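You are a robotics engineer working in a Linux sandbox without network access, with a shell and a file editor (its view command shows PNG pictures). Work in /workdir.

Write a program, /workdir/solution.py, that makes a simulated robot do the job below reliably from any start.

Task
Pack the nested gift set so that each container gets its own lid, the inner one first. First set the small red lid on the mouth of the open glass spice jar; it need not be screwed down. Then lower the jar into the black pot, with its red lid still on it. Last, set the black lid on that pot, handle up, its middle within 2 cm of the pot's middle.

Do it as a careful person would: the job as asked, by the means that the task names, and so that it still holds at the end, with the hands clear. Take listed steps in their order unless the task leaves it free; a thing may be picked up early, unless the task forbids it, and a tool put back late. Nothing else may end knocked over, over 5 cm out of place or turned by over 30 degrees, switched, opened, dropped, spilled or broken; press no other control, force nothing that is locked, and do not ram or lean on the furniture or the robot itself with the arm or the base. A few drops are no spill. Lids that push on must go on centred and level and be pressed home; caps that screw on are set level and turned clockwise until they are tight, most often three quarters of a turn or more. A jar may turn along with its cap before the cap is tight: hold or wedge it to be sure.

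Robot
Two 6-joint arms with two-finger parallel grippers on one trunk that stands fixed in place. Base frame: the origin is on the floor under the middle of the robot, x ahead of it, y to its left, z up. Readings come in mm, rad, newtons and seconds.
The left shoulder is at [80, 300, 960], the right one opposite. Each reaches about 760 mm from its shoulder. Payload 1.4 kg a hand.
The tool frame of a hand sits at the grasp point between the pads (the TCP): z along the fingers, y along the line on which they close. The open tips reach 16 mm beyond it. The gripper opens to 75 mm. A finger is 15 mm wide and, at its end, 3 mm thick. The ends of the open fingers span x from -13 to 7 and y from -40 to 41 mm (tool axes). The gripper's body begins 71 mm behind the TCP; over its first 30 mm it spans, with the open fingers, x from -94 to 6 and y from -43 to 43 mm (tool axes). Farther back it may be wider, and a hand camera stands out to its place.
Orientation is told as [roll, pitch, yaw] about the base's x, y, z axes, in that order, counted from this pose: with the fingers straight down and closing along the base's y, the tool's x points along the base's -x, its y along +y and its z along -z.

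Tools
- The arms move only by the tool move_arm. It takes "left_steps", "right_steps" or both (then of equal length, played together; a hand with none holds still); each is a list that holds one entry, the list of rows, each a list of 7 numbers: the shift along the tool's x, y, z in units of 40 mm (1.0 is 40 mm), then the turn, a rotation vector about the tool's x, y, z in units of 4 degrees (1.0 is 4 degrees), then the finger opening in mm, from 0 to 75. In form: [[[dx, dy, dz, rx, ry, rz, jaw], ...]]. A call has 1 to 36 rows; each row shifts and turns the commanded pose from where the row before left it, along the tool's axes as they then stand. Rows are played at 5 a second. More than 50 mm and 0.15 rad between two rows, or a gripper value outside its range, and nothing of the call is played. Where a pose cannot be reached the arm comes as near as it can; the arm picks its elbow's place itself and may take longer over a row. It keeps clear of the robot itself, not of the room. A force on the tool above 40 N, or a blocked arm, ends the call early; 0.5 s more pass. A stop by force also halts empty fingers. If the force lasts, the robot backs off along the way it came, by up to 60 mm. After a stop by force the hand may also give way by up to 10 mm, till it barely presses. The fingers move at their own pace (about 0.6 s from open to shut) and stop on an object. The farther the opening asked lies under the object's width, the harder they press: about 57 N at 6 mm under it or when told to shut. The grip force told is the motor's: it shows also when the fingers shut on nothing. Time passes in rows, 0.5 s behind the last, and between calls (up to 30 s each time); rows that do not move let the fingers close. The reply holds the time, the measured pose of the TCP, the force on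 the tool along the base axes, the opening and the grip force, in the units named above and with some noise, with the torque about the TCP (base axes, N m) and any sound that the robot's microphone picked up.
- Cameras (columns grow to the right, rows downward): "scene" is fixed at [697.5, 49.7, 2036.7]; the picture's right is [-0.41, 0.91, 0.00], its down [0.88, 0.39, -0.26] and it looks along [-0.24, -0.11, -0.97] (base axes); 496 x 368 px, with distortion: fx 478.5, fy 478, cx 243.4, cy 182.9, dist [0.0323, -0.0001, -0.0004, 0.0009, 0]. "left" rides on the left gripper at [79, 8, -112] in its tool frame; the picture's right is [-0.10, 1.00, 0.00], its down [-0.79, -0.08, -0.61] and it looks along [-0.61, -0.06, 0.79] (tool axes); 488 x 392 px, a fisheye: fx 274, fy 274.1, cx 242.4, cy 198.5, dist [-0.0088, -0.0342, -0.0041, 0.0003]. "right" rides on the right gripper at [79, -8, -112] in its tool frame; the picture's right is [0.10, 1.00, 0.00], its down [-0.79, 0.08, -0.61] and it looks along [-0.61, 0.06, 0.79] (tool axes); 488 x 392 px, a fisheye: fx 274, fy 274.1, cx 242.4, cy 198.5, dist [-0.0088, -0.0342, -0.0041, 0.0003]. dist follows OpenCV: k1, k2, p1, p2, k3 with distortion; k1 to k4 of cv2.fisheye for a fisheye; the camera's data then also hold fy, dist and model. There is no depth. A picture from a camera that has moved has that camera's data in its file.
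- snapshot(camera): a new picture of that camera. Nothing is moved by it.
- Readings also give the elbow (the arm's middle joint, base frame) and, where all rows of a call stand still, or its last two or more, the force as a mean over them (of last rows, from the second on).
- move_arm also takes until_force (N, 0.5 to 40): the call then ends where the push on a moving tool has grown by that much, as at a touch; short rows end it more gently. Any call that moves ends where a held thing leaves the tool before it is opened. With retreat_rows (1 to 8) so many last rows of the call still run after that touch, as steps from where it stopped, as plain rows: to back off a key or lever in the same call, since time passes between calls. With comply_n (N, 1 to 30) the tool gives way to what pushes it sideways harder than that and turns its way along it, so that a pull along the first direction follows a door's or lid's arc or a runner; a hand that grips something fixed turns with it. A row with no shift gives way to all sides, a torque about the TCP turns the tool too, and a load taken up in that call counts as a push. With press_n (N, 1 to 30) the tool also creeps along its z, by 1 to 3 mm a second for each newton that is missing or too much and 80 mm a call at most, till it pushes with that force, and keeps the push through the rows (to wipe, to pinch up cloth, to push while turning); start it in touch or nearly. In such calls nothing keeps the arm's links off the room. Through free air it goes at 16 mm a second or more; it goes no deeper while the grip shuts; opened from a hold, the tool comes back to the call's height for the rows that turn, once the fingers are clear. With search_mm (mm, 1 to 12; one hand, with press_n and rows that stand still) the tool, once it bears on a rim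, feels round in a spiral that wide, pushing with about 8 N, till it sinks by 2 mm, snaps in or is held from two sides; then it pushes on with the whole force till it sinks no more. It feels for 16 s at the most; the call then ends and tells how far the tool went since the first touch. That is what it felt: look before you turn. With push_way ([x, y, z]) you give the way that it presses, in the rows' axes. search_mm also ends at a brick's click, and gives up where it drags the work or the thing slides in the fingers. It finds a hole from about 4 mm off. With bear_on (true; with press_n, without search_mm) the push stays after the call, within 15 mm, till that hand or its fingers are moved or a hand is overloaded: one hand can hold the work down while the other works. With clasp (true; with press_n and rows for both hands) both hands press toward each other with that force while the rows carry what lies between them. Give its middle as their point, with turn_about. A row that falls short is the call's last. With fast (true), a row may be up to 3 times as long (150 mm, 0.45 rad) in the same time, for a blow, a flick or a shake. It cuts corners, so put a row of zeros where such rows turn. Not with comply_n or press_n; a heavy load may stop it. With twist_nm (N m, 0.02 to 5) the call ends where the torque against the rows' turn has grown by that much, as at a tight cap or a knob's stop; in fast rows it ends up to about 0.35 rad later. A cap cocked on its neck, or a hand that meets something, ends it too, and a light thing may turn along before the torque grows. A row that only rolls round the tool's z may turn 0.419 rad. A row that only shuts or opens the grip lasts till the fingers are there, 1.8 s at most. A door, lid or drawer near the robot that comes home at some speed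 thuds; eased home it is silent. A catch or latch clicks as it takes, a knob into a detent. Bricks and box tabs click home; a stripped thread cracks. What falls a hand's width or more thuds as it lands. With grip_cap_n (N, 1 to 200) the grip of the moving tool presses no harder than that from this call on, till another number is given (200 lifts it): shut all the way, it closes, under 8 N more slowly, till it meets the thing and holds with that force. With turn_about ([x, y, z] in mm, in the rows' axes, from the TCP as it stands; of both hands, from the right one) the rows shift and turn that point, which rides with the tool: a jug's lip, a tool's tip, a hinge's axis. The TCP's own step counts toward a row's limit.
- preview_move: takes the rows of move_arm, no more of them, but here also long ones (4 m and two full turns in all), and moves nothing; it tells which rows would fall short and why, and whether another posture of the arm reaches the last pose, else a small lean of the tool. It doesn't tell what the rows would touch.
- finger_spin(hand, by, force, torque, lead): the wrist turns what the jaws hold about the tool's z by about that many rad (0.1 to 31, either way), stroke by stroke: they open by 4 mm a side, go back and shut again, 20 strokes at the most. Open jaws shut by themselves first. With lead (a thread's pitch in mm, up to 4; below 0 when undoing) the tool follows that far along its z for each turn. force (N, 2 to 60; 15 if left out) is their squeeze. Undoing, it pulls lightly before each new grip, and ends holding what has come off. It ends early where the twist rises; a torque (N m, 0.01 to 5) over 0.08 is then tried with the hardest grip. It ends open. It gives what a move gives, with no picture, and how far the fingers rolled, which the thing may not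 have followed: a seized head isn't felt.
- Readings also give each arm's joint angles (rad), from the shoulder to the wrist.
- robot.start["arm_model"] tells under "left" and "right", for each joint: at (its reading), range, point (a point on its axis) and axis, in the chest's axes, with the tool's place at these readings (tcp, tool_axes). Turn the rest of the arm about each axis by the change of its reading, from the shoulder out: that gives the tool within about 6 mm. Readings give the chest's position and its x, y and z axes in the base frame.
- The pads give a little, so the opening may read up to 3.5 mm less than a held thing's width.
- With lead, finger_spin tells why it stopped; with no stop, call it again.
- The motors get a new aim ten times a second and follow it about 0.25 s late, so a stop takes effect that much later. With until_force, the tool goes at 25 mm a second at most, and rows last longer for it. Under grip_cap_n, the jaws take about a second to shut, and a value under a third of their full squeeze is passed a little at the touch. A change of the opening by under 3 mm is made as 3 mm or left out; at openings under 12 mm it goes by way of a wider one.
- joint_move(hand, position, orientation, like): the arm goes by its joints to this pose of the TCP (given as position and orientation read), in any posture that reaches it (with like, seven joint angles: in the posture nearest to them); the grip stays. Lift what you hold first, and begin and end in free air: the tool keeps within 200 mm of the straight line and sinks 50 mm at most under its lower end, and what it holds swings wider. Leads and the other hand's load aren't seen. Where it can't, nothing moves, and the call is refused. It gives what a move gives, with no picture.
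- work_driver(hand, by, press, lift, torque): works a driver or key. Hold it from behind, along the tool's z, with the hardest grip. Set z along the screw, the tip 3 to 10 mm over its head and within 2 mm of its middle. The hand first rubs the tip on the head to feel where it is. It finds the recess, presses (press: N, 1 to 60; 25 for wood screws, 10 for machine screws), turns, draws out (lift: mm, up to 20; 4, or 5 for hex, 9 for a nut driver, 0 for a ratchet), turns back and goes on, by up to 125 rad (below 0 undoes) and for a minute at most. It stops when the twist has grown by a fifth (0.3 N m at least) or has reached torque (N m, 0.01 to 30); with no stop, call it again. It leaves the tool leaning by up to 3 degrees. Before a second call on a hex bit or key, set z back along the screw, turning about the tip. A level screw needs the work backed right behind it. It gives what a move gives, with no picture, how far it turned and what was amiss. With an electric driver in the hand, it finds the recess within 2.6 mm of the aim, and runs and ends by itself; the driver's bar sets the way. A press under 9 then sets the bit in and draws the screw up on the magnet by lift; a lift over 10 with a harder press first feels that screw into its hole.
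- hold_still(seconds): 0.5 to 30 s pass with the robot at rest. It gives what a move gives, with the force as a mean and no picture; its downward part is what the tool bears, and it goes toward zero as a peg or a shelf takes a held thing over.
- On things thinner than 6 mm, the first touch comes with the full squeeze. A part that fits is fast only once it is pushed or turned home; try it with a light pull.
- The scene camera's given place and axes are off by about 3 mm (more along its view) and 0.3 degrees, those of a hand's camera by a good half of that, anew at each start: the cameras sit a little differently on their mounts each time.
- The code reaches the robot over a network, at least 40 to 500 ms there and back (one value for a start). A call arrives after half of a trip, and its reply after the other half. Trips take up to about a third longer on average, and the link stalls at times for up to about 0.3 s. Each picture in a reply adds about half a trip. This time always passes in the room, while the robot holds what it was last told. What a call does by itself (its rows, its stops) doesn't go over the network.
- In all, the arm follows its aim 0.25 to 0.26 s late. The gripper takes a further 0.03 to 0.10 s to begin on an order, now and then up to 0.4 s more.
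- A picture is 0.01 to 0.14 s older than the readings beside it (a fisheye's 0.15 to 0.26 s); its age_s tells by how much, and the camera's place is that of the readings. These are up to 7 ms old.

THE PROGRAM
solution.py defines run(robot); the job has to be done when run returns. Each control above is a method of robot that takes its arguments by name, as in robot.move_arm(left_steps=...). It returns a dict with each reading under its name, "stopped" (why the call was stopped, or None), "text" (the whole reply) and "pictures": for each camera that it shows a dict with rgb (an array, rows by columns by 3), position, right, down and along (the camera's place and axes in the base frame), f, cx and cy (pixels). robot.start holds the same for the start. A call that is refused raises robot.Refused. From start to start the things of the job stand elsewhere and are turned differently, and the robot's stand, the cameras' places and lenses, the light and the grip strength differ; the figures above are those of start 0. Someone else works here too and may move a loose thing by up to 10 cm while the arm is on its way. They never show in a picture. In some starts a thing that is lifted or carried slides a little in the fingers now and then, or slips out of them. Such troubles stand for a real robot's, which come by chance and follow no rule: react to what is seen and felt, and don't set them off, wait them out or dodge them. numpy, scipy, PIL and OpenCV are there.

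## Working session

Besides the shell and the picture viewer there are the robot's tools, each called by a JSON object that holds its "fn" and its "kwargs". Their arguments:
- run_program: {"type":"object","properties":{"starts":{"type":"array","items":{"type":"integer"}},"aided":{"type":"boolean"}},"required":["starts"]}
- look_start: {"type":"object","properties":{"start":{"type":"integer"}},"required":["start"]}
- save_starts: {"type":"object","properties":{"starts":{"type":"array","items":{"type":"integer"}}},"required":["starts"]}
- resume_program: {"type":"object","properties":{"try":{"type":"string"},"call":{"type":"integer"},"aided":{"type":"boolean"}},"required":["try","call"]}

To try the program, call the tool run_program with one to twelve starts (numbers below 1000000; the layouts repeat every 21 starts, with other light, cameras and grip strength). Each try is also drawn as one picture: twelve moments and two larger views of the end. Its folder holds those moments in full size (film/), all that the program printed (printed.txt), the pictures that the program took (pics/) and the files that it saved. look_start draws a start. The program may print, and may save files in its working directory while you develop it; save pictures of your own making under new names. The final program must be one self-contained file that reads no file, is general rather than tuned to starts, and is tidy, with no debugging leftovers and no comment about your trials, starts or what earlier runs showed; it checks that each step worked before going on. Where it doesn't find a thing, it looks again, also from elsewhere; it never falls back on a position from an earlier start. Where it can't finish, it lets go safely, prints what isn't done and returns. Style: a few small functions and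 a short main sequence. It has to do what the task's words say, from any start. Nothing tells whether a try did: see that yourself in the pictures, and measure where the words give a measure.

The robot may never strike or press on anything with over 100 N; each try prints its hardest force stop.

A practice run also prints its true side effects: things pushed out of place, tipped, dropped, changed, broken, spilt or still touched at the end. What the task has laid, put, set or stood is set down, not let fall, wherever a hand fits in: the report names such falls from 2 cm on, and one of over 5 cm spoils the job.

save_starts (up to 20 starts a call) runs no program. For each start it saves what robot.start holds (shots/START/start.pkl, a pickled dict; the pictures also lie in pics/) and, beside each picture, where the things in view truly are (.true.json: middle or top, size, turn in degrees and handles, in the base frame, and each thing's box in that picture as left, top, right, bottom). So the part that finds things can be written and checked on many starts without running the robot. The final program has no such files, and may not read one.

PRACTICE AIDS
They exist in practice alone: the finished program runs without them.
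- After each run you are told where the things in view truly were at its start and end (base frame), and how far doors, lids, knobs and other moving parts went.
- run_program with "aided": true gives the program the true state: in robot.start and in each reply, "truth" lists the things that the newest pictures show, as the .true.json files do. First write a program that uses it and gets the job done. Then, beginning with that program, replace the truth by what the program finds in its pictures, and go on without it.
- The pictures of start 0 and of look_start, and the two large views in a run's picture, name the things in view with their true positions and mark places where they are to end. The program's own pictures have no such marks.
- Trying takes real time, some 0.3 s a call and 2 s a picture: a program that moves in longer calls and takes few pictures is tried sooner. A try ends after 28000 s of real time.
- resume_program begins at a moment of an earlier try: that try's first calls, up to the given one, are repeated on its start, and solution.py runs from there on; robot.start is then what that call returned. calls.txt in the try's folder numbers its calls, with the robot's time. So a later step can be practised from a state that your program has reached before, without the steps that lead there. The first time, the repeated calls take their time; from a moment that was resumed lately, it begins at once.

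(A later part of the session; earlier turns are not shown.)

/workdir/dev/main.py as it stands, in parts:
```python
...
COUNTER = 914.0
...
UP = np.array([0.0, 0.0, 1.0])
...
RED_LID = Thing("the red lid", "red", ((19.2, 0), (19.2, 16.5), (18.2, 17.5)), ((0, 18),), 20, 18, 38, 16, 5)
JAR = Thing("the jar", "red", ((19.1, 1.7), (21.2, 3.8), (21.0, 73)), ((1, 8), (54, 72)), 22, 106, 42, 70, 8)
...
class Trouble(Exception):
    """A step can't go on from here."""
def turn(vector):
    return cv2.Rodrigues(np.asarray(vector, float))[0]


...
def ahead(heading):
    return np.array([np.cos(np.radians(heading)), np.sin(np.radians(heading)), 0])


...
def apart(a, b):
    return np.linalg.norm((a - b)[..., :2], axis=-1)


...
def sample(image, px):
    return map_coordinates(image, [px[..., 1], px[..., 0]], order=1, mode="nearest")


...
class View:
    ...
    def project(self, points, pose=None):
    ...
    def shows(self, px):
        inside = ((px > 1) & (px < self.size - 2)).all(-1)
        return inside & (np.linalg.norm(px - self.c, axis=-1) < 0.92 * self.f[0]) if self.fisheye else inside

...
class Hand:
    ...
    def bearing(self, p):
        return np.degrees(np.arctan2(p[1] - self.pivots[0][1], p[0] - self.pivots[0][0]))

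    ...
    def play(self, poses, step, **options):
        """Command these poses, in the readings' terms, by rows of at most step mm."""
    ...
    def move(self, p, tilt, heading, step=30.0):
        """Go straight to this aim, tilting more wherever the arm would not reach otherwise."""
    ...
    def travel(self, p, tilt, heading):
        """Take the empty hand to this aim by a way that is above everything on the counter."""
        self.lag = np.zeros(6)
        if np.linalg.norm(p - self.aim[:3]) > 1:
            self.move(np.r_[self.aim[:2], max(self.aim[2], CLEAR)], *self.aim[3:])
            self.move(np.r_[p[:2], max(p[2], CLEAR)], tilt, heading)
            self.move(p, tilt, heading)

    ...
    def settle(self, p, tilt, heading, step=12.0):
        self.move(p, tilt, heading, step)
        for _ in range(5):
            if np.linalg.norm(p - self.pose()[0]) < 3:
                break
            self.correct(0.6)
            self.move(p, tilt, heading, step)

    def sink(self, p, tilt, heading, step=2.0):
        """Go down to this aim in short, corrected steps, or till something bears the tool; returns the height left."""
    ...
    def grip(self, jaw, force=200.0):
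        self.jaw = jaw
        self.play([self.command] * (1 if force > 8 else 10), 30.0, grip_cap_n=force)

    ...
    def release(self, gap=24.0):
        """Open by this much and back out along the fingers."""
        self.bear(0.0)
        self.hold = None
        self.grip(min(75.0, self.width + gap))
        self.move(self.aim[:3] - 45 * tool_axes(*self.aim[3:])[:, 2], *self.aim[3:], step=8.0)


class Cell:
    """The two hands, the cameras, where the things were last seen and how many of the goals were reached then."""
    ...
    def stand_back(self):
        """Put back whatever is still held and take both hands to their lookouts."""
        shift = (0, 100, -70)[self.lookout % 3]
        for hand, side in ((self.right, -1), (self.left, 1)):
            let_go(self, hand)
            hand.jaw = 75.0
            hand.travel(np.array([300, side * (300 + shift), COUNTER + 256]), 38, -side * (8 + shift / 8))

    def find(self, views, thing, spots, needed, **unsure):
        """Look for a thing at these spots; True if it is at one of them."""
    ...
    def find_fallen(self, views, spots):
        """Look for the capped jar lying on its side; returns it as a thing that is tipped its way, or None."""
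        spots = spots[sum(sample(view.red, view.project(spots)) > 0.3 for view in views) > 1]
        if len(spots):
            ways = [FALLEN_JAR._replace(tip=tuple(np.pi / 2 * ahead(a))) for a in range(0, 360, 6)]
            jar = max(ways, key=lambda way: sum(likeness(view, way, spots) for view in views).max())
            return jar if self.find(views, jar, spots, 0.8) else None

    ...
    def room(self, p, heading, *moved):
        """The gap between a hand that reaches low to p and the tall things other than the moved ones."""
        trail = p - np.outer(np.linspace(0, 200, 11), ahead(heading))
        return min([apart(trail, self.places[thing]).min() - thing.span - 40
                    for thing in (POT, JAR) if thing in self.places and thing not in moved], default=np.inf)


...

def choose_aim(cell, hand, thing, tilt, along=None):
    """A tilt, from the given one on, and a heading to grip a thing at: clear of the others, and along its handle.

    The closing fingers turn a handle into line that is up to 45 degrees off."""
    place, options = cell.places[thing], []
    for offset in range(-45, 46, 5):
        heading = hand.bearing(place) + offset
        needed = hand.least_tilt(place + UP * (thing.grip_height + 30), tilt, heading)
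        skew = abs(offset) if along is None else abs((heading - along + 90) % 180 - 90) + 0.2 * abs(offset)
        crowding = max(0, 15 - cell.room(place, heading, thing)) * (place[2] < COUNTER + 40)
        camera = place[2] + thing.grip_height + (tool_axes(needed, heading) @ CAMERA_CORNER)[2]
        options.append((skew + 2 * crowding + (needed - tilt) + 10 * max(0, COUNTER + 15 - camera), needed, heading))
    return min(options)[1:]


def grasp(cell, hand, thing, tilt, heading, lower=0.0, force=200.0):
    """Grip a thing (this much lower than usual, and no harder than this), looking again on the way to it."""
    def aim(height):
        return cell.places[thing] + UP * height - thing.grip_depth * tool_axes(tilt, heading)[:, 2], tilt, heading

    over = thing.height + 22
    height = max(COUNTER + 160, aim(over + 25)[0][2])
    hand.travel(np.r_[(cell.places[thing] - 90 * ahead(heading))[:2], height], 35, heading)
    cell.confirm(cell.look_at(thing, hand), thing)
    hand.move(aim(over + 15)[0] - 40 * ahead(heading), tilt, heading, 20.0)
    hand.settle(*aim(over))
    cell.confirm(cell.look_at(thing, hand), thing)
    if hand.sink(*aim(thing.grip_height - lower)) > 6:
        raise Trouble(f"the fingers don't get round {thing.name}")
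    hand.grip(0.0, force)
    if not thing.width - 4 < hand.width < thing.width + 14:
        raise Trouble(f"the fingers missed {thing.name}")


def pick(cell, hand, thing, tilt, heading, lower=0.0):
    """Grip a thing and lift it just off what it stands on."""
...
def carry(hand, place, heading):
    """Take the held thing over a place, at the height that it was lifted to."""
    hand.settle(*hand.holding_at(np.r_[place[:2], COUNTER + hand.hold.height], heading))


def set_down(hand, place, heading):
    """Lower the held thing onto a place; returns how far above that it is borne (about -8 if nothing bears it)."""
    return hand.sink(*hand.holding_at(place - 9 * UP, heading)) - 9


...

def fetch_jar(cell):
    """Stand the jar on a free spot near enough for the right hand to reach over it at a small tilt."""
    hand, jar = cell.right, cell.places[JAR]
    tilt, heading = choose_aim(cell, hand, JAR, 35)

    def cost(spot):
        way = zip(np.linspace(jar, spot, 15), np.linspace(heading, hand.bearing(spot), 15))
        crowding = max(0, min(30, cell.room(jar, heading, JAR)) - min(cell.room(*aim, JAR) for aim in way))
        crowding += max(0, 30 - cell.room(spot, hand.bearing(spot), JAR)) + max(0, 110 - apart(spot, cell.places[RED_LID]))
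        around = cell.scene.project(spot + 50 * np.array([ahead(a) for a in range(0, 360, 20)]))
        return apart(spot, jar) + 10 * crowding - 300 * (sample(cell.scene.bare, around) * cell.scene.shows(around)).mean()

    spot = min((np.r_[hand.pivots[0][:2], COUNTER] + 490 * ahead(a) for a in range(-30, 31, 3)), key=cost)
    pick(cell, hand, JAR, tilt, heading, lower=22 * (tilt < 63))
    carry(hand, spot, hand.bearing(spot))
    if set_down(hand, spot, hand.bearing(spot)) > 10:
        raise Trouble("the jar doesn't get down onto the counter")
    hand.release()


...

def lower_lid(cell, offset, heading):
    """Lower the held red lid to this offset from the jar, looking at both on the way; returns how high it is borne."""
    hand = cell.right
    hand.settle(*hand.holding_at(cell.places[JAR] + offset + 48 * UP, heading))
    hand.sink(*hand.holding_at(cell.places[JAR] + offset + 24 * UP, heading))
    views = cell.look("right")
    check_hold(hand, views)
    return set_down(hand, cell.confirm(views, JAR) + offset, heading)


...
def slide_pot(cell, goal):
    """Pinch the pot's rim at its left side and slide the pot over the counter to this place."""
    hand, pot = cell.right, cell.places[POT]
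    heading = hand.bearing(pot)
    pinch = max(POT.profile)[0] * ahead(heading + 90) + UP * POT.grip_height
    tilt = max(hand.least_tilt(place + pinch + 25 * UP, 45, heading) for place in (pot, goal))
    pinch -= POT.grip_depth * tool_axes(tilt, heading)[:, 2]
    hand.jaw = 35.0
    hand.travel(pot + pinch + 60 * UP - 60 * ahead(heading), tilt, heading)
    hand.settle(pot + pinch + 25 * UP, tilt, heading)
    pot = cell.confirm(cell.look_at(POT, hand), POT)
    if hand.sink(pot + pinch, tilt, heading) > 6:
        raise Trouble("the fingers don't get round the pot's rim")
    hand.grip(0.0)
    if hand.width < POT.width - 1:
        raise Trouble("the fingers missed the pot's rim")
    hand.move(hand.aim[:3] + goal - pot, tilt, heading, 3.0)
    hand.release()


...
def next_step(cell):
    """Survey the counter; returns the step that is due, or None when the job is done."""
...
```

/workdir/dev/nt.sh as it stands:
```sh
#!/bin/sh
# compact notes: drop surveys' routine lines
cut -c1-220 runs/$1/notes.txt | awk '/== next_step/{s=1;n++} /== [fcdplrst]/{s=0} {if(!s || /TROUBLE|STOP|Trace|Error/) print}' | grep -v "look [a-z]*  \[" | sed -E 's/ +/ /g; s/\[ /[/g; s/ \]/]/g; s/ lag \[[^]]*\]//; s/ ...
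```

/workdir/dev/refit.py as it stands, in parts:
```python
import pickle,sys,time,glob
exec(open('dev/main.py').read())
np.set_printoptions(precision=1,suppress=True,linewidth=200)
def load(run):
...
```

```bash
cd /workdir; cp dev/main.py dev/main_v4.py; python - <<'E'
import re
s=open('dev/main.py').read()
a=s.index('def fetch_jar(cell):'); b=s.index('def lower_lid(')
new='''def free_spot(cell, jar, heading):
    """A spot to take the jar to from this place, near enough for the right hand to reach over it at a small tilt."""
    hand, lid = cell.right, cell.places.get(RED_LID, jar)

    def cost(spot):
        way = zip(np.linspace(jar, spot, 15), np.linspace(heading, hand.bearing(spot), 15))
        crowding = max(0, min(30, cell.room(jar, heading, JAR)) - min(cell.room(*aim, JAR) for aim in way))
        crowding += max(0, 30 - cell.room(spot, hand.bearing(spot), JAR)) + max(0, 110 - apart(spot, lid))
        around = cell.scene.project(spot + 50 * np.array([ahead(a) for a in range(0, 360, 20)]))
        return apart(spot, jar) + 10 * crowding - 300 * (sample(cell.scene.bare, around) * cell.scene.shows(around)).mean()

    return min((np.r_[hand.pivots[0][:2], COUNTER] + 490 * ahead(a) for a in range(-30, 31, 3)), key=cost)


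def fetch_jar(cell):
    """Stand the jar on a free spot within easy reach."""
    hand = cell.right
    tilt, heading = choose_aim(cell, hand, JAR, 35)
    spot = free_spot(cell, cell.places[JAR], heading)
    pick(cell, hand, JAR, tilt, heading, lower=22 * (tilt < 63))
    carry(hand, spot, hand.bearing(spot))
    if set_down(hand, spot, hand.bearing(spot)) > 10:
        raise Trouble("the jar doesn't get down onto the counter")
    hand.release()


def raise_jar(cell, jar):
    """Lift the fallen jar by its lid, pinched so lightly that it swings down; turn it the rest of the way and stand it."""
    hand, axis = cell.right, turn(jar.tip)[:, 2]
    tilt, heading = choose_aim(cell, hand, jar, 30, np.degrees(np.arctan2(axis[1], axis[0])))
    spot = free_spot(cell, cell.places[jar], heading)
    hanging, upright = (35, 65) if axis @ ahead(heading) > 0 else (65, 35)
    grasp(cell, hand, jar, tilt, heading)
    hand.grip(0.0, 2.0)
    hand.settle(np.r_[hand.aim[:2], COUNTER + 130], tilt, heading, 5.0)
    hand.settle(spot + 130 * UP, hanging, hand.bearing(spot))
    hand.grip(0.0)
    hand.settle(spot + 130 * UP, upright, hand.bearing(spot))
    hand.sink(spot + 85 * UP, upright, hand.bearing(spot))
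    hand.release()


'''
s=s[:a]+new+s[b:]
s=s.replace('''def grasp(cell, hand, thing, tilt, heading, lower=0.0, force=200.0):
    """Grip a thing (this much lower than usual, and no harder than this), looking again on the way to it."""''','''def grasp(cell, hand, thing, tilt, heading, lower=0.0):
    """Grip a thing (this much lower than usual), looking again on the way to it."""''')
s=s.replace('    hand.grip(0.0, force)\n','    hand.grip(0.0)\n')
s=s.replace("self.play([self.command] * (1 if force > 8 else 10), 30.0, grip_cap_n=force)","self.play([self.command], 30.0, grip_cap_n=force)")
open('dev/main.py','w').write(s)
E
cat > dev/x2.py <<'E'

def run(robot):
    cell = Cell(robot); cell.reached = 1
    for i in range(2):
        try:
            cell.stand_back()
            step = next_step(cell)
            if step.__name__ != "<lambda>": return print(step.__name__)
            step(cell)
        except Trouble as t:
            print(t)
E
cat > dev/tr.py <<'E'
import pickle,sys,numpy as np
L,F=pickle.load(open(f'runs/{sys.argv[1]}/log.pkl','rb'))
for i in range(int(sys.argv[2]),min(len(L),int(sys.argv[3])+1)):
    r=L[i][1]
    if 'right_position' in r: print(i,r['right_position'],np.degrees(r['right_orientation']).round(),r['right_gripper_width'],r['right_gripper_force'],[(t['centre'],t.get('tilt')) for t in r.get('truth',[]) if 'jar' in t['name'] or t['name']=='lid'])
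E
cat dev/main.py dev/x2.py dev/rec.py > solution.py
```

```text
(no output)
```

{"fn": "resume_program", "kwargs": {"try": "021_start66", "call": 243, "aided": true}}

```text
start 66: the program ran to its end; ended at 439 s after 86 calls; force stops 0; side effects: none; picture: runs/027_start66/film.png
truly, at the start (base frame, mm): lid middle [510.0, -270.0, 923.0], turned -90.0 degrees; paprika jar middle [669.0, -261.0, 964.0], turned -142.0 degrees; black pot middle [493.0, -15.0, 983.0], turned -2.0 degrees; black pot lid middle [547.0, 324.0, 949.0], turned -62.0 degrees
truly, at the end (base frame, mm): lid middle [561.0, -332.0, 1011.0], turned -84.0 degrees; paprika jar middle [561.0, -332.0, 964.0], turned -131.0 degrees; black pot middle [493.0, -15.0, 983.0], turned -2.0 degrees; black pot lid middle [547.0, 324.0, 949.0], turned -62.0 degrees
pack_jar
```

```bash
cd /workdir; sh dev/nt.sh 027_start66; python dev/tr.py 027_start66 38 90
```

```text
[6] == raise_jar
[6] aim fallen jar [45.9 -8.6] bearing -8.57 (30, np.float64(-5.999999999999999)) -99.00
[12] fit fallen jar 3 [677.8 -395.9 935.9] lean [57. -6.] q 0.71 | err [1.8 6.1 -0.1] tilt 90
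[19] settle [45.9 -8.6] miss [0.1 0.6 -0.1] tilt 45.94 
[22] fit fallen jar 3 [676.5 -395.9 935.7] lean [57. -6.] q 0.69 | err [0.5 6.1 -0.3] tilt 90
[40] sink [45.9 -8.6] miss [-0.2 1.3 -0.6] tilt 45.94 -0.62
[41] grip right 0.00 -> 37.60
[42] grip right 0.00 -> 38.40
[48] settle [45.9 -8.6] miss [0. 0.4 9.6] tilt 51.45 
[50] settle [35. -3.] miss [0.6 0.6 1.4] tilt 35.00 
[51] grip right 0.00 -> 37.60
[52] settle [65. -3.] miss [-1.7 0.3 -1.] tilt 65.00 
[75] sink [65. -3.] miss [1.8 0.6 21.8] tilt 65.00 21.80
[76] grip right 61.60 -> 61.90
38 [676.4, -406.8, 970.3] [  3. -52. -11.] 74.9 0.0 [([676.0, -402.0, 936.0], 90), ([629.0, -395.0, 936.0], 90)]
39 [676.5, -406.5, 967.9] [  3. -52. -11.] 74.9 0.0 [([676.0, -402.0, 936.0], 90), ([629.0, -395.0, 936.0], 90)]
40 [675.5, -405.5, 961.3] [  3. -51. -11.] 74.9 0.1 [([676.0, -402.0, 936.0], 90), ([629.0, -395.0, 936.0], 90)]
41 [675.5, -406.5, 961.7] [  3. -51. -11.] 37.6 53.6 [([676.0, -401.0, 936.0], 90), ([629.0, -395.0, 936.0], 90)]
42 [675.3, -407.0, 961.7] [  3. -51. -11.] 38.4 6.0 [([676.0, -401.0, 936.0], 90), ([629.0, -395.0, 936.0], 90)]
43 [672.7, -406.4, 1045.6] [  3. -55. -11.] 38.8 5.2 [([674.0, -401.0, 1012.0], 39), ([645.0, -397.0, 975.0], 39)]
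44 [670.9, -406.6, 1075.6] [  3. -57. -11.] 38.4 4.7 [([672.0, -401.0, 1041.0], 35), ([646.0, -397.0, 1002.0], 35)]
45 [670.2, -407.4, 1053.7] [  3. -55. -11.] 38.8 4.9 [([672.0, -401.0, 1019.0], 37), ([644.0, -397.0, 981.0], 36)]
46 [671.2, -407.6, 1076.0] [  3. -58. -12.] 38.4 5.3 [([674.0, -401.0, 1042.0], 33), ([648.0, -397.0, 1002.0], 33)]
47 [672.2, -405.2, 1057.3] [  3. -56. -11.] 38.4 5.0 [([674.0, -401.0, 1023.0], 35), ([647.0, -397.0, 983.0], 35)]
48 [671.8, -405.7, 1077.1] [  3. -58. -11.] 38.4 4.5 [([674.0, -401.0, 1043.0], 32), ([649.0, -397.0, 1003.0], 32)]
49 [557.5, -334.9, 1065.3] [  3. -41.  -6.] 38.4 5.1 [([557.0, -333.0, 1037.0], 35), ([530.0, -331.0, 997.0], 34)]
50 [554.2, -333.8, 1063.0] [  3. -40.  -5.] 38.4 4.7 [([554.0, -332.0, 1035.0], 35), ([527.0, -330.0, 996.0], 35)]
51 [554.3, -333.4, 1062.9] [  3. -41.  -5.] 37.6 49.8 [([554.0, -331.0, 1034.0], 34), ([528.0, -330.0, 995.0], 34)]
52 [546.6, -333.6, 1067.9] [  5. -69.  -8.] 37.6 49.9 [([561.0, -331.0, 1033.0], 6), ([556.0, -331.0, 985.0], 6)]
53 [547.6, -334.6, 1067.7] [  5. -70.  -8.] 37.6 49.3 [([562.0, -331.0, 1033.0], 5), ([558.0, -331.0, 985.0], 5)]
54 [548.3, -333.2, 1067.4] [  5. -70.  -8.] 37.6 49.8 [([563.0, -331.0, 1033.0], 5), ([559.0, -331.0, 985.0], 5)]
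55 [547.8, -333.3, 1066.2] [  5. -70.  -8.] 37.6 49.8 [([563.0, -331.0, 1031.0], 5), ([559.0, -331.0, 984.0], 5)]
56 [547.9, -333.6, 1065.1] [  5. -70.  -8.] 37.6 49.5 [([563.0, -331.0, 1030.0], 5), ([559.0, -331.0, 983.0], 5)]
57 [547.9, -333.3, 1063.5] [  5. -70.  -8.] 37.6 49.7 [([563.0, -331.0, 1029.0], 4), ([559.0, -331.0, 982.0], 4)]
58 [547.8, -333.9, 1061.0] [  6. -71.  -8.] 37.6 49.9 [([563.0, -330.0, 1026.0], 4), ([560.0, -330.0, 979.0], 4)]
59 [547.6, -332.8, 1059.9] [  6. -71.  -8.] 37.6 50.3 [([563.0, -330.0, 1025.0], 4), ([559.0, -330.0, 978.0], 4)]
60 [547.8, -333.4, 1059.2] [  6. -71.  -8.] 37.6 50.0 [([563.0, -330.0, 1025.0], 4), ([560.0, -330.0, 977.0], 4)]
61 [547.9, -334.1, 1058.7] [  5. -71.  -7.] 37.6 49.9 [([563.0, -330.0, 1024.0], 4), ([560.0, -331.0, 977.0], 4)]
62 [548.1, -333.9, 1057.0] [  5. -71.  -8.] 37.6 49.6 [([564.0, -331.0, 1023.0], 4), ([560.0, -331.0, 975.0], 4)]
63 [548.2, -334.2, 1056.5] [  5. -71.  -8.] 37.6 49.4 [([564.0, -331.0, 1022.0], 4), ([560.0, -331.0, 975.0], 4)]
64 [548.1, -334.3, 1053.0] [  5. -71.  -8.] 37.6 50.4 [([564.0, -331.0, 1018.0], 4), ([560.0, -331.0, 971.0], 4)]
65 [549.1, -333.7, 1051.6] [  5. -71.  -8.] 37.6 50.3 [([564.0, -331.0, 1017.0], 4), ([561.0, -331.0, 970.0], 4)]
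66 [548.0, -334.0, 1048.2] [  5. -70.  -8.] 37.6 49.8 [([563.0, -332.0, 1014.0], 4), ([559.0, -332.0, 966.0], 4)]
67 [549.0, -334.4, 1048.6] [  5. -71.  -8.] 37.6 49.6 [([564.0, -332.0, 1014.0], 4), ([561.0, -332.0, 967.0], 4)]
68 [548.7, -334.5, 1047.0] [  5. -71.  -8.] 37.6 49.7 [([564.0, -332.0, 1012.0], 4), ([561.0, -332.0, 965.0], 4)]
69 [549.4, -334.1, 1046.5] [  5. -71.  -8.] 37.6 49.6 [([565.0, -332.0, 1012.0], 4), ([562.0, -332.0, 965.0], 4)]
70 [549.4, -334.0, 1046.4] [  5. -71.  -8.] 37.6 49.8 [([565.0, -332.0, 1012.0], 4), ([562.0, -332.0, 965.0], 4)]
71 [549.8, -333.3, 1046.5] [  5. -71.  -8.] 37.6 49.7 [([566.0, -332.0, 1012.0], 4), ([563.0, -332.0, 965.0], 4)]
72 [549.8, -334.2, 1046.2] [  5. -72.  -8.] 37.6 49.8 [([566.0, -332.0, 1012.0], 3), ([563.0, -332.0, 965.0], 3)]
73 [549.8, -334.5, 1046.1] [  5. -72.  -8.] 37.6 49.3 [([566.0, -332.0, 1012.0], 3), ([563.0, -332.0, 965.0], 3)]
74 [550.1, -335.1, 1045.9] [  5. -72.  -8.] 37.6 49.7 [([566.0, -332.0, 1012.0], 3), ([564.0, -332.0, 965.0], 3)]
75 [550.1, -333.4, 1046.0] [  5. -72.  -8.] 37.6 49.7 [([566.0, -332.0, 1012.0], 3), ([564.0, -332.0, 965.0], 3)]
76 [550.1, -333.9, 1046.0] [  5. -72.  -8.] 61.9 0.1 [([561.0, -332.0, 1011.0], 0), ([561.0, -332.0, 964.0], 0)]
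77 [509.4, -330.8, 1057.4] [  5. -71.  -7.] 61.9 0.1 [([561.0, -332.0, 1011.0], 0), ([561.0, -332.0, 964.0], 0)]
78 [504.8, -333.9, 1158.8] [  5. -70.  -8.] 74.9 0.0 [([561.0, -332.0, 1011.0], 0), ([561.0, -332.0, 964.0], 0)]
79 [303.3, -309.9, 1183.3] [  1. -43.   5.] 74.9 0.1 [([561.0, -332.0, 1011.0], 0), ([561.0, -332.0, 964.0], 0)]
80 [303.1, -309.9, 1183.6] [  1. -43.   5.] 74.9 0.1 [([561.0, -332.0, 1011.0], 0), ([561.0, -332.0, 964.0], 0)]
```

```bash
cd /workdir; python - <<'E'
s=open('dev/main.py').read()
s=s.replace("(35, 65) if axis @ ahead(heading) > 0 else (65, 35)","(35, 70) if axis @ ahead(heading) > 0 else (70, 35)")
s=s.replace("    hand.settle(np.r_[hand.aim[:2], COUNTER + 130], tilt, heading, 5.0)\n","    hand.move(np.r_[hand.aim[:2], COUNTER + 125], tilt, heading, 5.0)\n")
s=s.replace("spot + 130 * UP","spot + 125 * UP")
open('dev/main.py','w').write(s)
E
cat > dev/x4.py <<'E'

def topple(cell, a):
    hand, jar = cell.right, cell.places[JAR]
    b = hand.bearing(jar)
    hand.jaw = 0.0
    hand.travel(jar + 104 * UP - 60 * ahead(a), 40, b)
    hand.settle(jar + 104 * UP - 50 * ahead(a), 40, b)
    hand.move(jar + 98 * UP + 35 * ahead(a), 40, b, 4.0)
    hand.jaw = 75.0

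def run(robot):
    cell = Cell(robot); cell.reached = 1
    ways = [180, -100, 130]
    for i in range(8):
        try:
            cell.stand_back()
            step = next_step(cell)
            print(step.__name__)
            if step.__name__ != "<lambda>":
                if not ways: return
                topple(cell, ways.pop(0))
            else:
                step(cell)
        except Trouble as t:
            print(t)
E
cat dev/main.py dev/x4.py dev/rec.py > solution.py
```

```text
(no output)
```

{"fn": "resume_program", "kwargs": {"try": "024_start108", "call": 270, "aided": true}}

```text
start 108: the program ran to its end; ended at 528 s after 231 calls; force stops 0; side effects: none; picture: runs/028_start108/film.png
truly, at the start (base frame, mm): lid middle [510.0, -270.0, 923.0], turned -90.0 degrees; paprika jar middle [669.0, -261.0, 964.0], turned -142.0 degrees; black pot middle [493.0, -15.0, 983.0], turned -2.0 degrees; black pot lid middle [547.0, 324.0, 949.0], turned -62.0 degrees
truly, at the end (base frame, mm): lid middle [339.0, -628.0, 936.0], turned 177.0 degrees; paprika jar middle [342.0, -580.0, 936.0], turned 177.0 degrees; black pot middle [493.0, -15.0, 983.0], turned -2.0 degrees; black pot lid middle [547.0, 324.0, 949.0], turned -62.0 degrees
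<lambda>
pack_jar
the jar isn't to be seen
the jar isn't to be seen
<lambda>
pack_jar
<lambda>
the right arm stopped short: stopped in row 15 (right hand): the held thing left the tool; the commanded pose is now the measured one
the red lid isn't to be seen
```

```bash
cd /workdir; cut -c1-200 runs/028_start108/notes.txt | grep -v "look "; python dev/tr.py 028_start108 0 240 | awk 'NR%1==0' | cut -c1-170 | uniq -f 10 | head -150
```

```text
[3] == next_step
[6]   fit the pot 3 [494.5 -11.4 914. ] moved [-0.5 -1.4 -0. ] lean [ 0. -0.] q 0.84 | err [ 1.5  3.6 -0. ] tilt 0
[6]   find the pot True [73 94 87] next 1.34
[6]   fit the fallen jar 3 [ 590.7 -485.3  936. ] moved [-4.3  4.7 -0. ] lean [ 23.3 -52.3] q 0.95 | err [-1.3  0.7 -0. ] tilt 90
[6]   find the fallen jar True [55 23 56] next 0.23
[6] == raise_jar
[6]   aim the fallen jar [ 41.2 -64.3] bearing -19.27 (30, np.float64(-66.0)) -155.00
[12]   fit the fallen jar 3 [ 589.5 -480.9  936. ] moved [-1.2  4.4  0. ] lean [ 23.3 -52.3] q 0.73 | err [-2.5  5.1 -0. ] tilt 90
[15]   settle right [ 587.8 -477.3  984.5] [ 41.2 -64.3] miss [-1.   1.4 -0.4] [-0.2 -0.2  0.2] tilt 41.25 lag [ -3.   32.3 -62.5  29.8  -1.6  -0.1] 
[18]   fit the fallen jar 3 [ 589.5 -480.4  936. ] moved [-0.1  0.5 -0. ] lean [ 23.3 -52.3] q 0.69 | err [-2.5  5.6 -0. ] tilt 90
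[36]   sink right [ 587.7 -476.9  940.5] [ 41.2 -64.3] miss [-0.6 -0.3 -3.9] [-0.   0.1 -0. ] tilt 41.25 lag [ -4.1   9.6 -12.8 -18.2   0.4   0.5] -3.85
[37]   grip right 0.00 -> 38.20
[38]   grip right 0.00 -> 38.90
[42]   settle right [ 484.5 -544.8 1039. ] [ 35. -30.] miss [-0.8  0.3 -0.1] [0.3 0.5 0.1] tilt 35.00 lag [ -3.2  10.7 -64.4  18.   -3.2   1.9] 
[43]   grip right 0.00 -> 38.00
[45]   settle right [ 484.5 -544.8 1039. ] [ 70. -30.] miss [ 0.6 -1.5 -1.3] [0.9 1.1 0.3] tilt 70.00 lag [ -1.3   0.2 -45.   -3.1   0.4   2.6] 
[69]   sink right [ 484.5 -544.8  999. ] [ 70. -30.] miss [ 1.2 -1.1 14.6] [-0.7 -1.1  0.1] tilt 70.00 lag [  3.9 -16.7 -52.6  48.1   7.   10.4] 14.56
[70]   grip right 62.00 -> 61.90
[74] == next_step
[77]   fit the pot 3 [494.8 -11.2 914. ] moved [-0.2 -1.2 -0. ] lean [ 0. -0.] q 0.86 | err [ 1.8  3.8 -0. ] tilt 0
[77]   find the pot True [74 95 99] next 1.34
[77]   fit the fallen jar 3 [ 555.9 -587.7  936. ] moved [-4.1 12.3 -0. ] lean [-49.6  28.6] q 0.35 | err [ 28.9 -17.7 -75. ] tilt 0
[77]   find the fallen jar False [ 0  0 36] next 0
[77]   fit the red lid 3 [ 526.9 -567.8 1001. ] moved [ 1.9 -2.8 -3. ] lean [ 0. -0.] q 1.00 | err [-0.1  2.2 -1. ] tilt 0
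[77]   find the red lid True [79  0 91] next 0.62
[77]   fit the jar 2 [ 524.1 -567.1  914. ] moved [-0.9 -2.1 -0. ] lean [-0. -0.] q 0.73 | err [-2.9  2.9 -0. ] tilt 0
[77]   find the jar True [ 6 30] next 0
[84]   settle right [ 574.1 -567.1 1018. ] [ 40.  -29.9] miss [-1.6  1.   1. ] [-0.2 -0.1  0.4] tilt 41.56 lag [  0.5  39.8 -67.9  28.4   3.    7.9] 
[88] == next_step
[91]   fit the pot 3 [494.5 -11.4 914. ] moved [-0.5 -1.4 -0. ] lean [ 0. -0.] q 0.87 | err [ 1.6  3.6 -0. ] tilt 0
[91]   find the pot True [73 95 99] next 1.32
[91]   fit the fallen jar 3 [ 497.3 -564.2  936. ] moved [-7.7 10.8 -0. ] lean [57.  6.] q 0.56 | err [81.3 29.8 -0. ] tilt 90
[91]   find the fallen jar False [17  0 19] next 0.08
[91]   fit the red lid 3 [ 457.  -592.2  911. ] moved [ 2.  -2.2 -3. ] lean [0. 0.] q 0.62 | err [ 41.    1.8 -16. ] tilt 90
[91]   find the red lid True [53  0 45] next 0.71
[91]   fit the jar 2 [775. 110. 914.] moved [0. 0. 0.] lean [0. 0.] q 0.00 | err [314. 688.  28.] tilt 90
[91]   find the jar False [17  4] next 0.18
[91] TROUBLE the jar isn't to be seen
[97] == next_step
[100]   fit the pot 3 [495.7 -10.3 914. ] moved [ 0.7 -0.3 -0. ] lean [ 0. -0.] q 0.80 | err [ 2.7  4.6 -0. ] tilt 0
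[100]   find the pot True [74 88 98] next 1.19
[100]   fit the fallen jar 3 [ 415.4 -594.3  935.9] moved [ 0.4  0.7 -0.1] lean [-52.3 -23.3] q 0.65 | err [-0.6 -0.3 -0.1] tilt 90
[100]   find the fallen jar False [69  8  0] next 0.03
[100]   fit the red lid 3 [ 458.5 -590.9  911.3] moved [-1.5  4.1 -2.7] lean [ 0. -0.] q 0.60 | err [ 42.5   3.1 -15.7] tilt 90
[100]   find the red lid True [53 26  0] next 0.74
[100]   fit the jar 2 [775. 170. 914.] moved [0. 0. 0.] lean [0. 0.] q 0.00 | err [314. 748.  28.] tilt 90
[100]   find the jar False [17  2] next 0.12
[100] TROUBLE the jar isn't to be seen
[106] == next_step
[109]   fit the pot 3 [495.  -11.6 913.9] moved [ 0.  -1.6 -0.1] lean [ 0. -0.] q 0.81 | err [ 2.1  3.4 -0.1] tilt 0
[109]   find the pot True [73 94 91] next 1.29
[109]   fit the fallen jar 3 [ 415. -589.  936.] moved [-0.  1. -0.] lean [-54.5 -17.7] q 0.96 | err [-1.  5. -0.] tilt 90
[109]   find the fallen jar True [69  0 55] next 0.03
[109] == raise_jar
[109]   aim the fallen jar [30.   5.8] bearing -39.18 (30, np.float64(-162.00000000000003)) -71.00
[115]   fit the fallen jar 3 [ 414.2 -589.4  936. ] moved [-0.7 -0.4 -0. ] lean [-54.5 -17.7] q 0.96 | err [-1.8  4.6 -0. ] tilt 90
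[118]   settle right [ 411.3 -589.7  985.2] [30.   5.8] miss [-2.2  0.2 -1. ] [-0.1  0.3  0.4] tilt 30.00 lag [  2.2  13.5 -21.1   2.9   0.6   6.9] 
[121]   fit the fallen jar 3 [ 414.  -589.4  935.9] moved [-0.2 -0.  -0.1] lean [-54.5 -17.7] q 0.78 | err [-2.   4.6 -0.1] tilt 90
[141]   sink right [ 411.1 -589.7  941. ] [30.   5.8] miss [ 0.6  0.1 -0.1] [-0.1 -0.2  0. ] tilt 30.00 lag [  3.6  -8.7  18.1 -34.4  -3.6  16.2] -0.07
[142]   grip right 0.00 -> 40.20
[143]   grip right 0.00 -> 40.90
[148]   settle right [ 507.7 -499.1 1039. ] [ 70. -24.] miss [-1.   1.4 -2.1] [0.8 0.6 0.1] tilt 70.00 lag [  1.5   1.7 -48.1  -6.2   0.8   9.2] 
[149]   grip right 0.00 -> 37.50
[152]   settle right [ 507.7 -499.1 1039. ] [ 35. -24.] miss [0.2 0.5 0.5] [-0.2 -0.6 -0.1] tilt 35.00 lag [  0.7   5.6 -26.6 -18.2   0.6   7.3] 
[168]   sink right [ 507.7 -499.1  999. ] [ 35. -24.] miss [-0.3 -0.  23.8] [-0.4 -0.8  0.1] tilt 35.00 lag [  1.7  29.4 -77.2  40.7  10.4   4. ] 23.75
[169]   grip right 61.50 -> 61.60
[173] == next_step
[176]   fit the pot 3 [495.  -11.5 913.9] moved [-0.  -1.5 -0.1] lean [ 0. -0.] q 0.90 | err [ 2.   3.5 -0.1] tilt 0
[176]   find the pot True [73 94 90] next 1.25
[176]   fit the fallen jar 3 [ 511.5 -510.5  936. ] moved [-3.5  4.5 -0. ] lean [-46.4  33.7] q 0.30 | err [ 26.5 -17.5 -75. ] tilt 0
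[176]   find the fallen jar False [ 0  0 43] next 0
[176]   fit the red lid 3 [ 484.  -488.7 1002.5] moved [-1.   1.3 -1.5] lean [ 0. -0.] q 1.00 | err [-1.   4.3  0.5] tilt 0
[176]   find the red lid True [79  0 90] next 0.73
[176]   fit the jar 2 [ 483.1 -488.8  914. ] moved [ 3.1 -3.8  0. ] lean [ 0. -0.] q 0.77 | err [-1.9  4.2  0. ] tilt 0
[176]   find the jar True [ 0 30] next 0
[181]   settle right [ 491.8 -439.5 1018. ] [ 40.  -24.1] miss [-1.9  1.3 -0.9] [0.1 0.4 0.4] tilt 40.00 lag [  0.    7.4 -24.5  10.1   0.7  -0.7] 
[185] == next_step
[188]   fit the pot 3 [494.7 -11.6 914. ] moved [-0.3 -1.6 -0. ] lean [ 0. -0.] q 0.87 | err [ 1.7  3.3 -0. ] tilt 0
[188]   find the pot True [73 93 91] next 1.29
[188]   fit the fallen jar 3 [ 440.3 -602.3  936. ] moved [ 5.3 -2.3 -0. ] lean [-11.9 -56. ] q 0.89 | err [-3.7  2.7 -0. ] tilt 90
[188]   find the fallen jar True [44  0 45] next 0.03
[188] == raise_jar
[188]   aim the fallen jar [ 30.  -83.5] bearing -38.50 (30, np.float64(-102.00000000000003)) -9.00
[194]   fit the fallen jar 3 [ 440.8 -602.5  936. ] moved [ 0.5 -0.2 -0. ] lean [-11.9 -56. ] q 0.45 | err [-3.2  2.5 -0. ] tilt 90
[197]   settle right [ 440.5 -599.5  985.1] [ 30.  -83.5] miss [-0.5  1.7 -0.5] [-0.4  0.3  0.1] tilt 30.00 lag [ -2.1  17.7 -28.5   8.5  -2.8  -0.7] 
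[200]   fit the fallen jar 3 [ 441.7 -599.3  935.9] moved [ 0.9  3.2 -0.1] lean [-11.9 -56. ] q 0.56 | err [-2.3  5.7 -0.1] tilt 90
[217]   sink right [ 441.4 -596.3  941.1] [ 30.  -83.5] miss [-1.3 -0.4  0.8] [0.2 0.1 0.1] tilt 30.00 lag [  1.   -4.9  12.8 -27.6  -1.8  11.3] 0.76
[218]   grip right 0.00 -> 40.50
[219]   grip right 0.00 -> 41.40
[220] RELAXED right 19.60 0.00
[220] STOP stopped in row 15 (right hand): the held thing left the tool; the commanded pose is now the measured one clock: 518.5 | left_position: [301.1, 232.5, 1162.0] | left_orientation: [0.038, -0.
[220] TROUBLE the right arm stopped short: stopped in row 15 (right hand): the held thing left the tool; the commanded pose is now the measured one
[220] == let_go right
[221]   grip right 43.60 -> 43.70
[225] == next_step
[228]   fit the pot 3 [494.9 -11.8 913.9] moved [-0.1 -1.8 -0.1] lean [ 0. -0.] q 0.80 | err [ 1.9  3.2 -0.1] tilt 0
[228]   find the pot True [73 94 90] next 1.23
[228]   fit the red lid 3 [ 324.4 -560.9 1002.3] moved [-5.6  4.1 -1.7] lean [-0.  0.] q 0.81 | err [-14.6  67.1  75.3] tilt 90
[228]   find the red lid False [53  0  0] next 0.34
[228] TROUBLE the red lid isn't to be seen
[228] cpu 25.94
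0 [302.1, -303.5, 1193.0] [  1. -44.   7.] 75.0 0.1 [([592.0, -486.0, 936.0], 90), ([572.0, -443.0, 936.0], 90)]
37 [595.0, -490.3, 954.1] [  8. -43. -71.] 38.2 54.1 [([594.0, -485.0, 936.0], 90), ([573.0, -442.0, 936.0], 90)]
38 [593.3, -490.0, 955.2] [  8. -43. -71.] 38.9 5.9 [([593.0, -484.0, 937.0], 89), ([571.0, -442.0, 936.0], 89)]
39 [591.5, -490.9, 1036.6] [  9. -50. -72.] 38.6 4.4 [([590.0, -490.0, 1013.0], 34), ([578.0, -466.0, 973.0], 33)]
40 [488.9, -564.4, 1044.3] [  2. -39. -33.] 38.6 4.7 [([495.0, -552.0, 1018.0], 26), ([477.0, -542.0, 976.0], 26)]
41 [486.5, -563.2, 1049.4] [  2. -39. -32.] 38.6 4.9 [([493.0, -551.0, 1023.0], 24), ([476.0, -541.0, 980.0], 24)]
42 [487.0, -562.5, 1058.5] [  2. -40. -32.] 38.6 4.5 [([494.0, -550.0, 1033.0], 22), ([478.0, -541.0, 989.0], 22)]
43 [487.1, -562.5, 1059.8] [  2. -40. -32.] 38.0 50.1 [([494.0, -551.0, 1034.0], 22), ([479.0, -542.0, 990.0], 22)]
44 [485.1, -562.0, 1066.2] [  7. -73. -36.] 38.0 49.8 [([504.0, -557.0, 1035.0], 11), ([513.0, -562.0, 988.0], 11)]
45 [483.4, -561.3, 1065.9] [  7. -74. -36.] 38.0 50.0 [([503.0, -557.0, 1034.0], 12), ([512.0, -562.0, 988.0], 12)]
46 [482.5, -560.5, 1064.4] [  6. -74. -36.] 38.0 50.4 [([501.0, -558.0, 1033.0], 12), ([510.0, -563.0, 987.0], 12)]
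47 [481.7, -560.7, 1061.6] [  7. -75. -36.] 38.0 50.0 [([501.0, -558.0, 1030.0], 13), ([510.0, -563.0, 984.0], 13)]
48 [482.7, -560.1, 1062.2] [  7. -75. -36.] 38.0 49.5 [([502.0, -558.0, 1031.0], 13), ([511.0, -563.0, 985.0], 13)]
49 [482.0, -559.7, 1059.8] [  7. -75. -36.] 38.0 50.0 [([501.0, -558.0, 1029.0], 13), ([511.0, -563.0, 982.0], 13)]
50 [482.0, -559.8, 1059.4] [  7. -75. -36.] 38.0 50.0 [([501.0, -558.0, 1028.0], 13), ([511.0, -563.0, 982.0], 13)]
51 [482.2, -559.7, 1058.8] [  7. -76. -36.] 38.0 49.5 [([502.0, -558.0, 1028.0], 14), ([511.0, -563.0, 982.0], 14)]
52 [482.4, -559.3, 1057.9] [  7. -76. -36.] 38.0 50.1 [([502.0, -557.0, 1027.0], 14), ([511.0, -563.0, 981.0], 14)]
53 [483.1, -559.4, 1059.0] [  6. -76. -36.] 38.0 49.8 [([502.0, -558.0, 1029.0], 14), ([512.0, -564.0, 982.0], 14)]
54 [482.8, -559.5, 1057.9] [  6. -76. -36.] 38.0 49.7 [([502.0, -558.0, 1028.0], 14), ([512.0, -564.0, 982.0], 14)]
55 [482.7, -559.8, 1057.5] [  6. -76. -36.] 38.0 49.8 [([502.0, -558.0, 1027.0], 14), ([512.0, -564.0, 981.0], 14)]
56 [482.6, -559.9, 1054.5] [  7. -76. -37.] 38.0 49.9 [([503.0, -556.0, 1024.0], 14), ([513.0, -562.0, 978.0], 14)]
57 [483.2, -558.7, 1054.0] [  7. -76. -36.] 38.0 49.7 [([503.0, -557.0, 1024.0], 14), ([512.0, -563.0, 978.0], 14)]
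58 [483.5, -559.6, 1051.6] [  7. -76. -36.] 38.0 50.4 [([503.0, -557.0, 1021.0], 14), ([513.0, -563.0, 975.0], 14)]
59 [483.2, -559.2, 1048.8] [  7. -76. -36.] 38.0 49.6 [([503.0, -557.0, 1018.0], 14), ([512.0, -563.0, 972.0], 14)]
60 [482.5, -560.3, 1047.8] [  7. -75. -36.] 38.0 49.8 [([503.0, -557.0, 1017.0], 14), ([512.0, -563.0, 971.0], 14)]
61 [483.6, -559.7, 1044.4] [  7. -75. -36.] 38.0 50.0 [([503.0, -557.0, 1014.0], 13), ([513.0, -563.0, 968.0], 13)]
62 [482.9, -560.0, 1042.7] [  7. -75. -36.] 38.0 49.9 [([503.0, -557.0, 1012.0], 13), ([512.0, -563.0, 966.0], 13)]
63 [483.8, -560.9, 1042.6] [  7. -76. -36.] 38.0 49.8 [([504.0, -558.0, 1012.0], 14), ([514.0, -564.0, 966.0], 14)]
64 [484.0, -561.0, 1042.4] [  7. -76. -36.] 38.0 49.8 [([505.0, -557.0, 1012.0], 14), ([515.0, -563.0, 966.0], 14)]
65 [484.0, -561.1, 1042.2] [  7. -76. -37.] 38.0 49.7 [([505.0, -557.0, 1012.0], 15), ([515.0, -563.0, 966.0], 15)]
66 [484.2, -560.8, 1042.1] [  7. -76. -37.] 38.0 50.1 [([505.0, -558.0, 1012.0], 15), ([516.0, -564.0, 966.0], 15)]
70 [484.2, -560.7, 1041.7] [  7. -77. -36.] 61.9 0.0 [([531.0, -572.0, 1012.0], 2), ([529.0, -571.0, 965.0], 2)]
71 [448.7, -539.8, 1052.1] [  7. -76. -36.] 61.9 0.1 [([527.0, -570.0, 1011.0], 0), ([527.0, -570.0, 964.0], 0)]
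85 [496.3, -587.2, 1026.7] [  3. -44. -33.] 0.0 41.7 [([416.0, -594.0, 936.0], 90), ([461.0, -578.0, 936.0], 90)]
142 [408.9, -610.6, 954.7] [ -4. -34.   7.] 40.2 53.6 [([415.0, -592.0, 935.0], 90), ([461.0, -578.0, 935.0], 90)]
143 [409.2, -610.4, 954.8] [ -4. -34.   7.] 40.9 6.3 [([415.0, -592.0, 935.0], 90), ([460.0, -578.0, 935.0], 90)]
144 [408.2, -609.0, 1047.8] [ -3. -34.   7.] 38.6 5.6 [([412.0, -590.0, 1022.0], 15), ([424.0, -586.0, 976.0], 15)]
145 [494.5, -503.8, 1050.9] [  8. -73. -30.] 38.4 4.3 [([510.0, -500.0, 1011.0], 19), ([524.0, -506.0, 966.0], 19)]
146 [494.8, -505.1, 1053.5] [  7. -73. -30.] 38.4 4.5 [([510.0, -501.0, 1014.0], 19), ([524.0, -508.0, 969.0], 19)]
147 [497.5, -507.1, 1061.1] [  8. -74. -31.] 38.4 4.4 [([513.0, -503.0, 1022.0], 19), ([527.0, -509.0, 977.0], 19)]
148 [498.4, -507.1, 1064.1] [  8. -74. -31.] 38.4 4.8 [([514.0, -503.0, 1025.0], 19), ([528.0, -510.0, 980.0], 19)]
149 [499.1, -507.7, 1066.9] [  8. -75. -31.] 37.5 50.0 [([515.0, -504.0, 1027.0], 19), ([529.0, -510.0, 983.0], 19)]
150 [508.8, -512.1, 1066.3] [  2. -42. -26.] 37.5 49.7 [([507.0, -501.0, 1036.0], 13), ([497.0, -498.0, 990.0], 13)]
151 [509.3, -513.1, 1062.6] [  2. -42. -26.] 37.5 49.4 [([508.0, -502.0, 1032.0], 14), ([497.0, -498.0, 986.0], 14)]
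152 [509.2, -512.5, 1057.9] [  2. -41. -26.] 37.5 50.0 [([507.0, -501.0, 1027.0], 14), ([496.0, -497.0, 981.0], 14)]
154 [508.5, -512.8, 1054.1] [  2. -41. -26.] 37.5 49.7 [([507.0, -501.0, 1024.0], 15), ([495.0, -497.0, 978.0], 15)]
155 [509.4, -511.8, 1052.7] [  2. -41. -26.] 37.5 50.1 [([507.0, -500.0, 1023.0], 15), ([496.0, -496.0, 977.0], 15)]
156 [508.8, -513.0, 1052.7] [  3. -41. -26.] 37.5 49.6 [([507.0, -501.0, 1023.0], 15), ([496.0, -496.0, 977.0], 15)]
157 [509.0, -514.1, 1050.8] [  3. -41. -26.] 37.5 49.4 [([508.0, -501.0, 1021.0], 15), ([497.0, -497.0, 975.0], 15)]
158 [509.3, -513.3, 1047.0] [  3. -40. -26.] 37.5 49.1 [([508.0, -501.0, 1017.0], 15), ([497.0, -496.0, 971.0], 15)]
159 [510.3, -512.9, 1044.0] [  2. -41. -26.] 37.5 49.6 [([508.0, -501.0, 1013.0], 15), ([497.0, -497.0, 968.0], 15)]
160 [510.1, -513.8, 1042.5] [  2. -41. -26.] 37.5 49.4 [([508.0, -502.0, 1012.0], 15), ([497.0, -497.0, 966.0], 15)]
161 [509.4, -513.6, 1042.5] [  2. -41. -26.] 37.5 49.4 [([508.0, -501.0, 1012.0], 15), ([497.0, -497.0, 966.0], 15)]
162 [509.6, -512.6, 1042.3] [  2. -41. -26.] 37.5 49.1 [([508.0, -501.0, 1012.0], 14), ([497.0, -497.0, 966.0], 14)]
169 [509.3, -513.2, 1035.8] [  2. -41. -26.] 61.6 0.1 [([488.0, -495.0, 1012.0], 2), ([486.0, -494.0, 965.0], 2)]
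170 [487.3, -503.5, 1058.9] [  2. -39. -26.] 61.6 0.0 [([485.0, -493.0, 1011.0], 0), ([485.0, -493.0, 964.0], 0)]
182 [475.6, -535.4, 1034.6] [  2. -45. -26.] 0.0 39.1 [([444.0, -605.0, 936.0], 90), ([452.0, -558.0, 936.0], 90)]
218 [441.3, -618.6, 955.4] [  7. -33. -89.] 40.5 53.8 [([442.0, -605.0, 936.0], 90), ([451.0, -558.0, 936.0], 90)]
220 [442.5, -620.3, 1028.8] [  8. -33. -89.] 19.6 0.0 [([363.0, -629.0, 936.0], 90), ([366.0, -582.0, 936.0], 90)]
221 [442.9, -619.9, 1028.7] [  8. -33. -89.] 43.7 0.0 [([340.0, -628.0, 936.0], 90), ([342.0, -580.0, 936.0], 90)]
222 [439.6, -597.2, 1069.9] [  7. -34. -89.] 43.7 0.0 [([339.0, -628.0, 936.0], 90), ([342.0, -580.0, 936.0], 90)]
```

View /workdir/runs/028_start108/film.png

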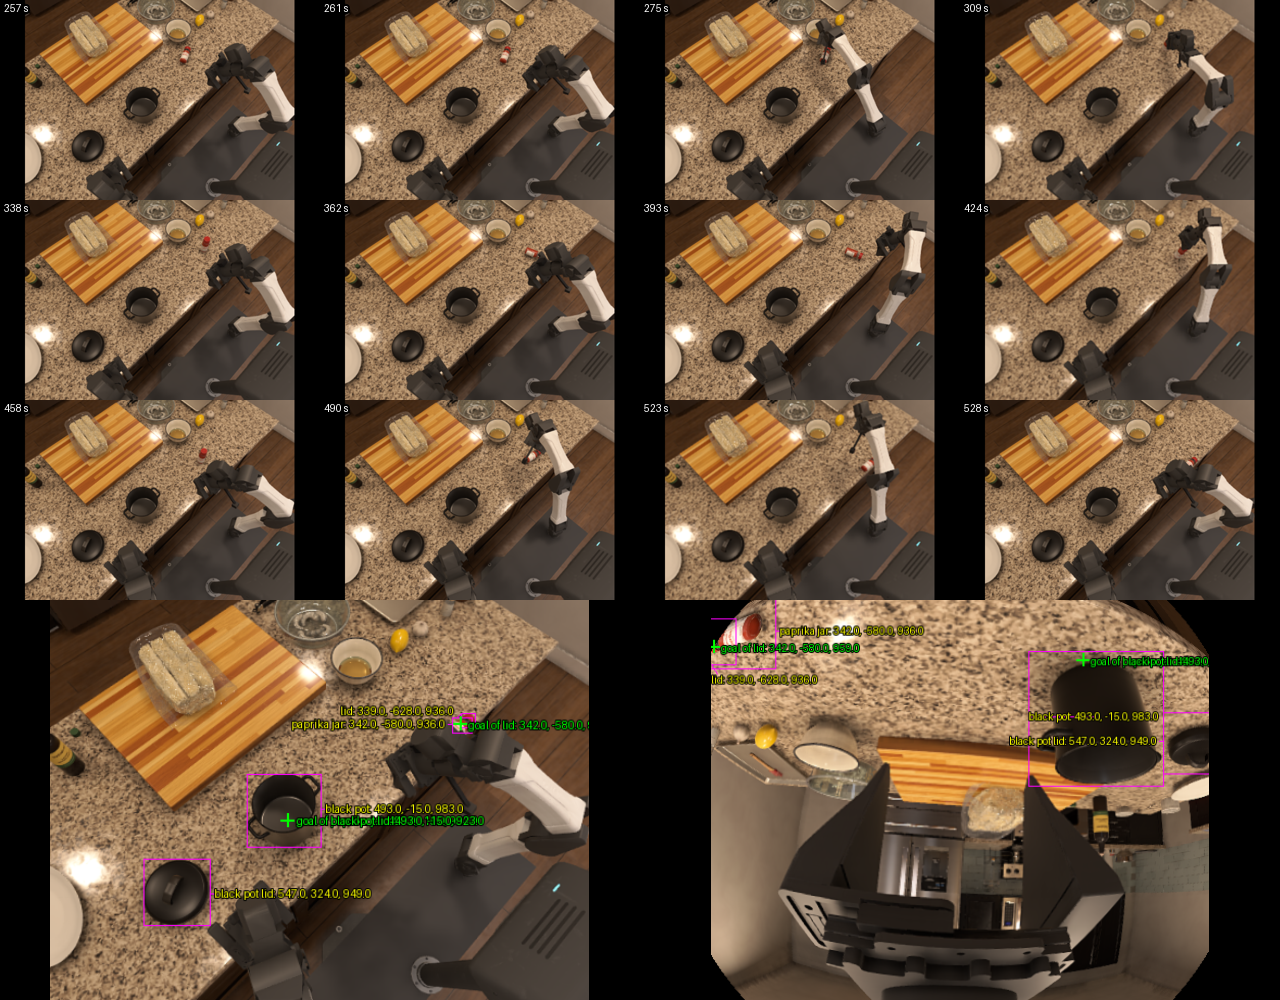

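```bash
cd /workdir; python - <<'E'
s=open('dev/main.py').read()
s=s.replace("(35, 70) if axis @ ahead(heading) > 0 else (70, 35)","(35, 65) if axis @ ahead(heading) > 0 else (65, 35)")
s=s.replace("return jar if self.find(views, jar, spots, 0.8) else None","return jar if self.find(views, jar, spots, 0.7) else None")
s=s.replace('''def choose_aim(cell, hand, thing, tilt, along=None):
    """A tilt, from the given one on, and a heading to grip a thing at: clear of the others, and along its handle.

    The closing fingers turn a handle into line that is up to 45 degrees off."""
    place, options = cell.places[thing], []
    for offset in range(-45, 46, 5):
''','''def choose_aim(cell, hand, thing, tilt, along=None, widest=45):
    """A tilt, from the given one on, and a heading to grip a thing at: clear of the others, and along its length.

    The heading is at most widest off the arm's own; the closing fingers turn a handle the rest of the way into line."""
    place, options = cell.places[thing], []
    for offset in range(-widest, widest + 1, 5):
''')
s=s.replace("choose_aim(cell, hand, jar, 30, np.degrees(np.arctan2(axis[1], axis[0])))","choose_aim(cell, hand, jar, 30, np.degrees(np.arctan2(axis[1], axis[0])), widest=85)")
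s=s.replace('''    hand, lid = cell.right, cell.places.get(RED_LID, jar)
''','''    hand = cell.right
''')
s=s.replace('''        crowding += max(0, 30 - cell.room(spot, hand.bearing(spot), JAR)) + max(0, 110 - apart(spot, lid))
''','''        crowding += max(0, 30 - cell.room(spot, hand.bearing(spot), JAR))
        crowding += 0 if cell.reached else max(0, 110 - apart(spot, cell.places[RED_LID]))
''')
open('dev/main.py','w').write(s)
s=open('dev/x4.py').read()
s=s.replace("ways = [180, -100, 130]","ways = [-90, 75, -130]")
open('dev/x4.py','w').write(s)
E
cat dev/main.py dev/x4.py dev/rec.py > solution.py
```

```text
(no output)
```

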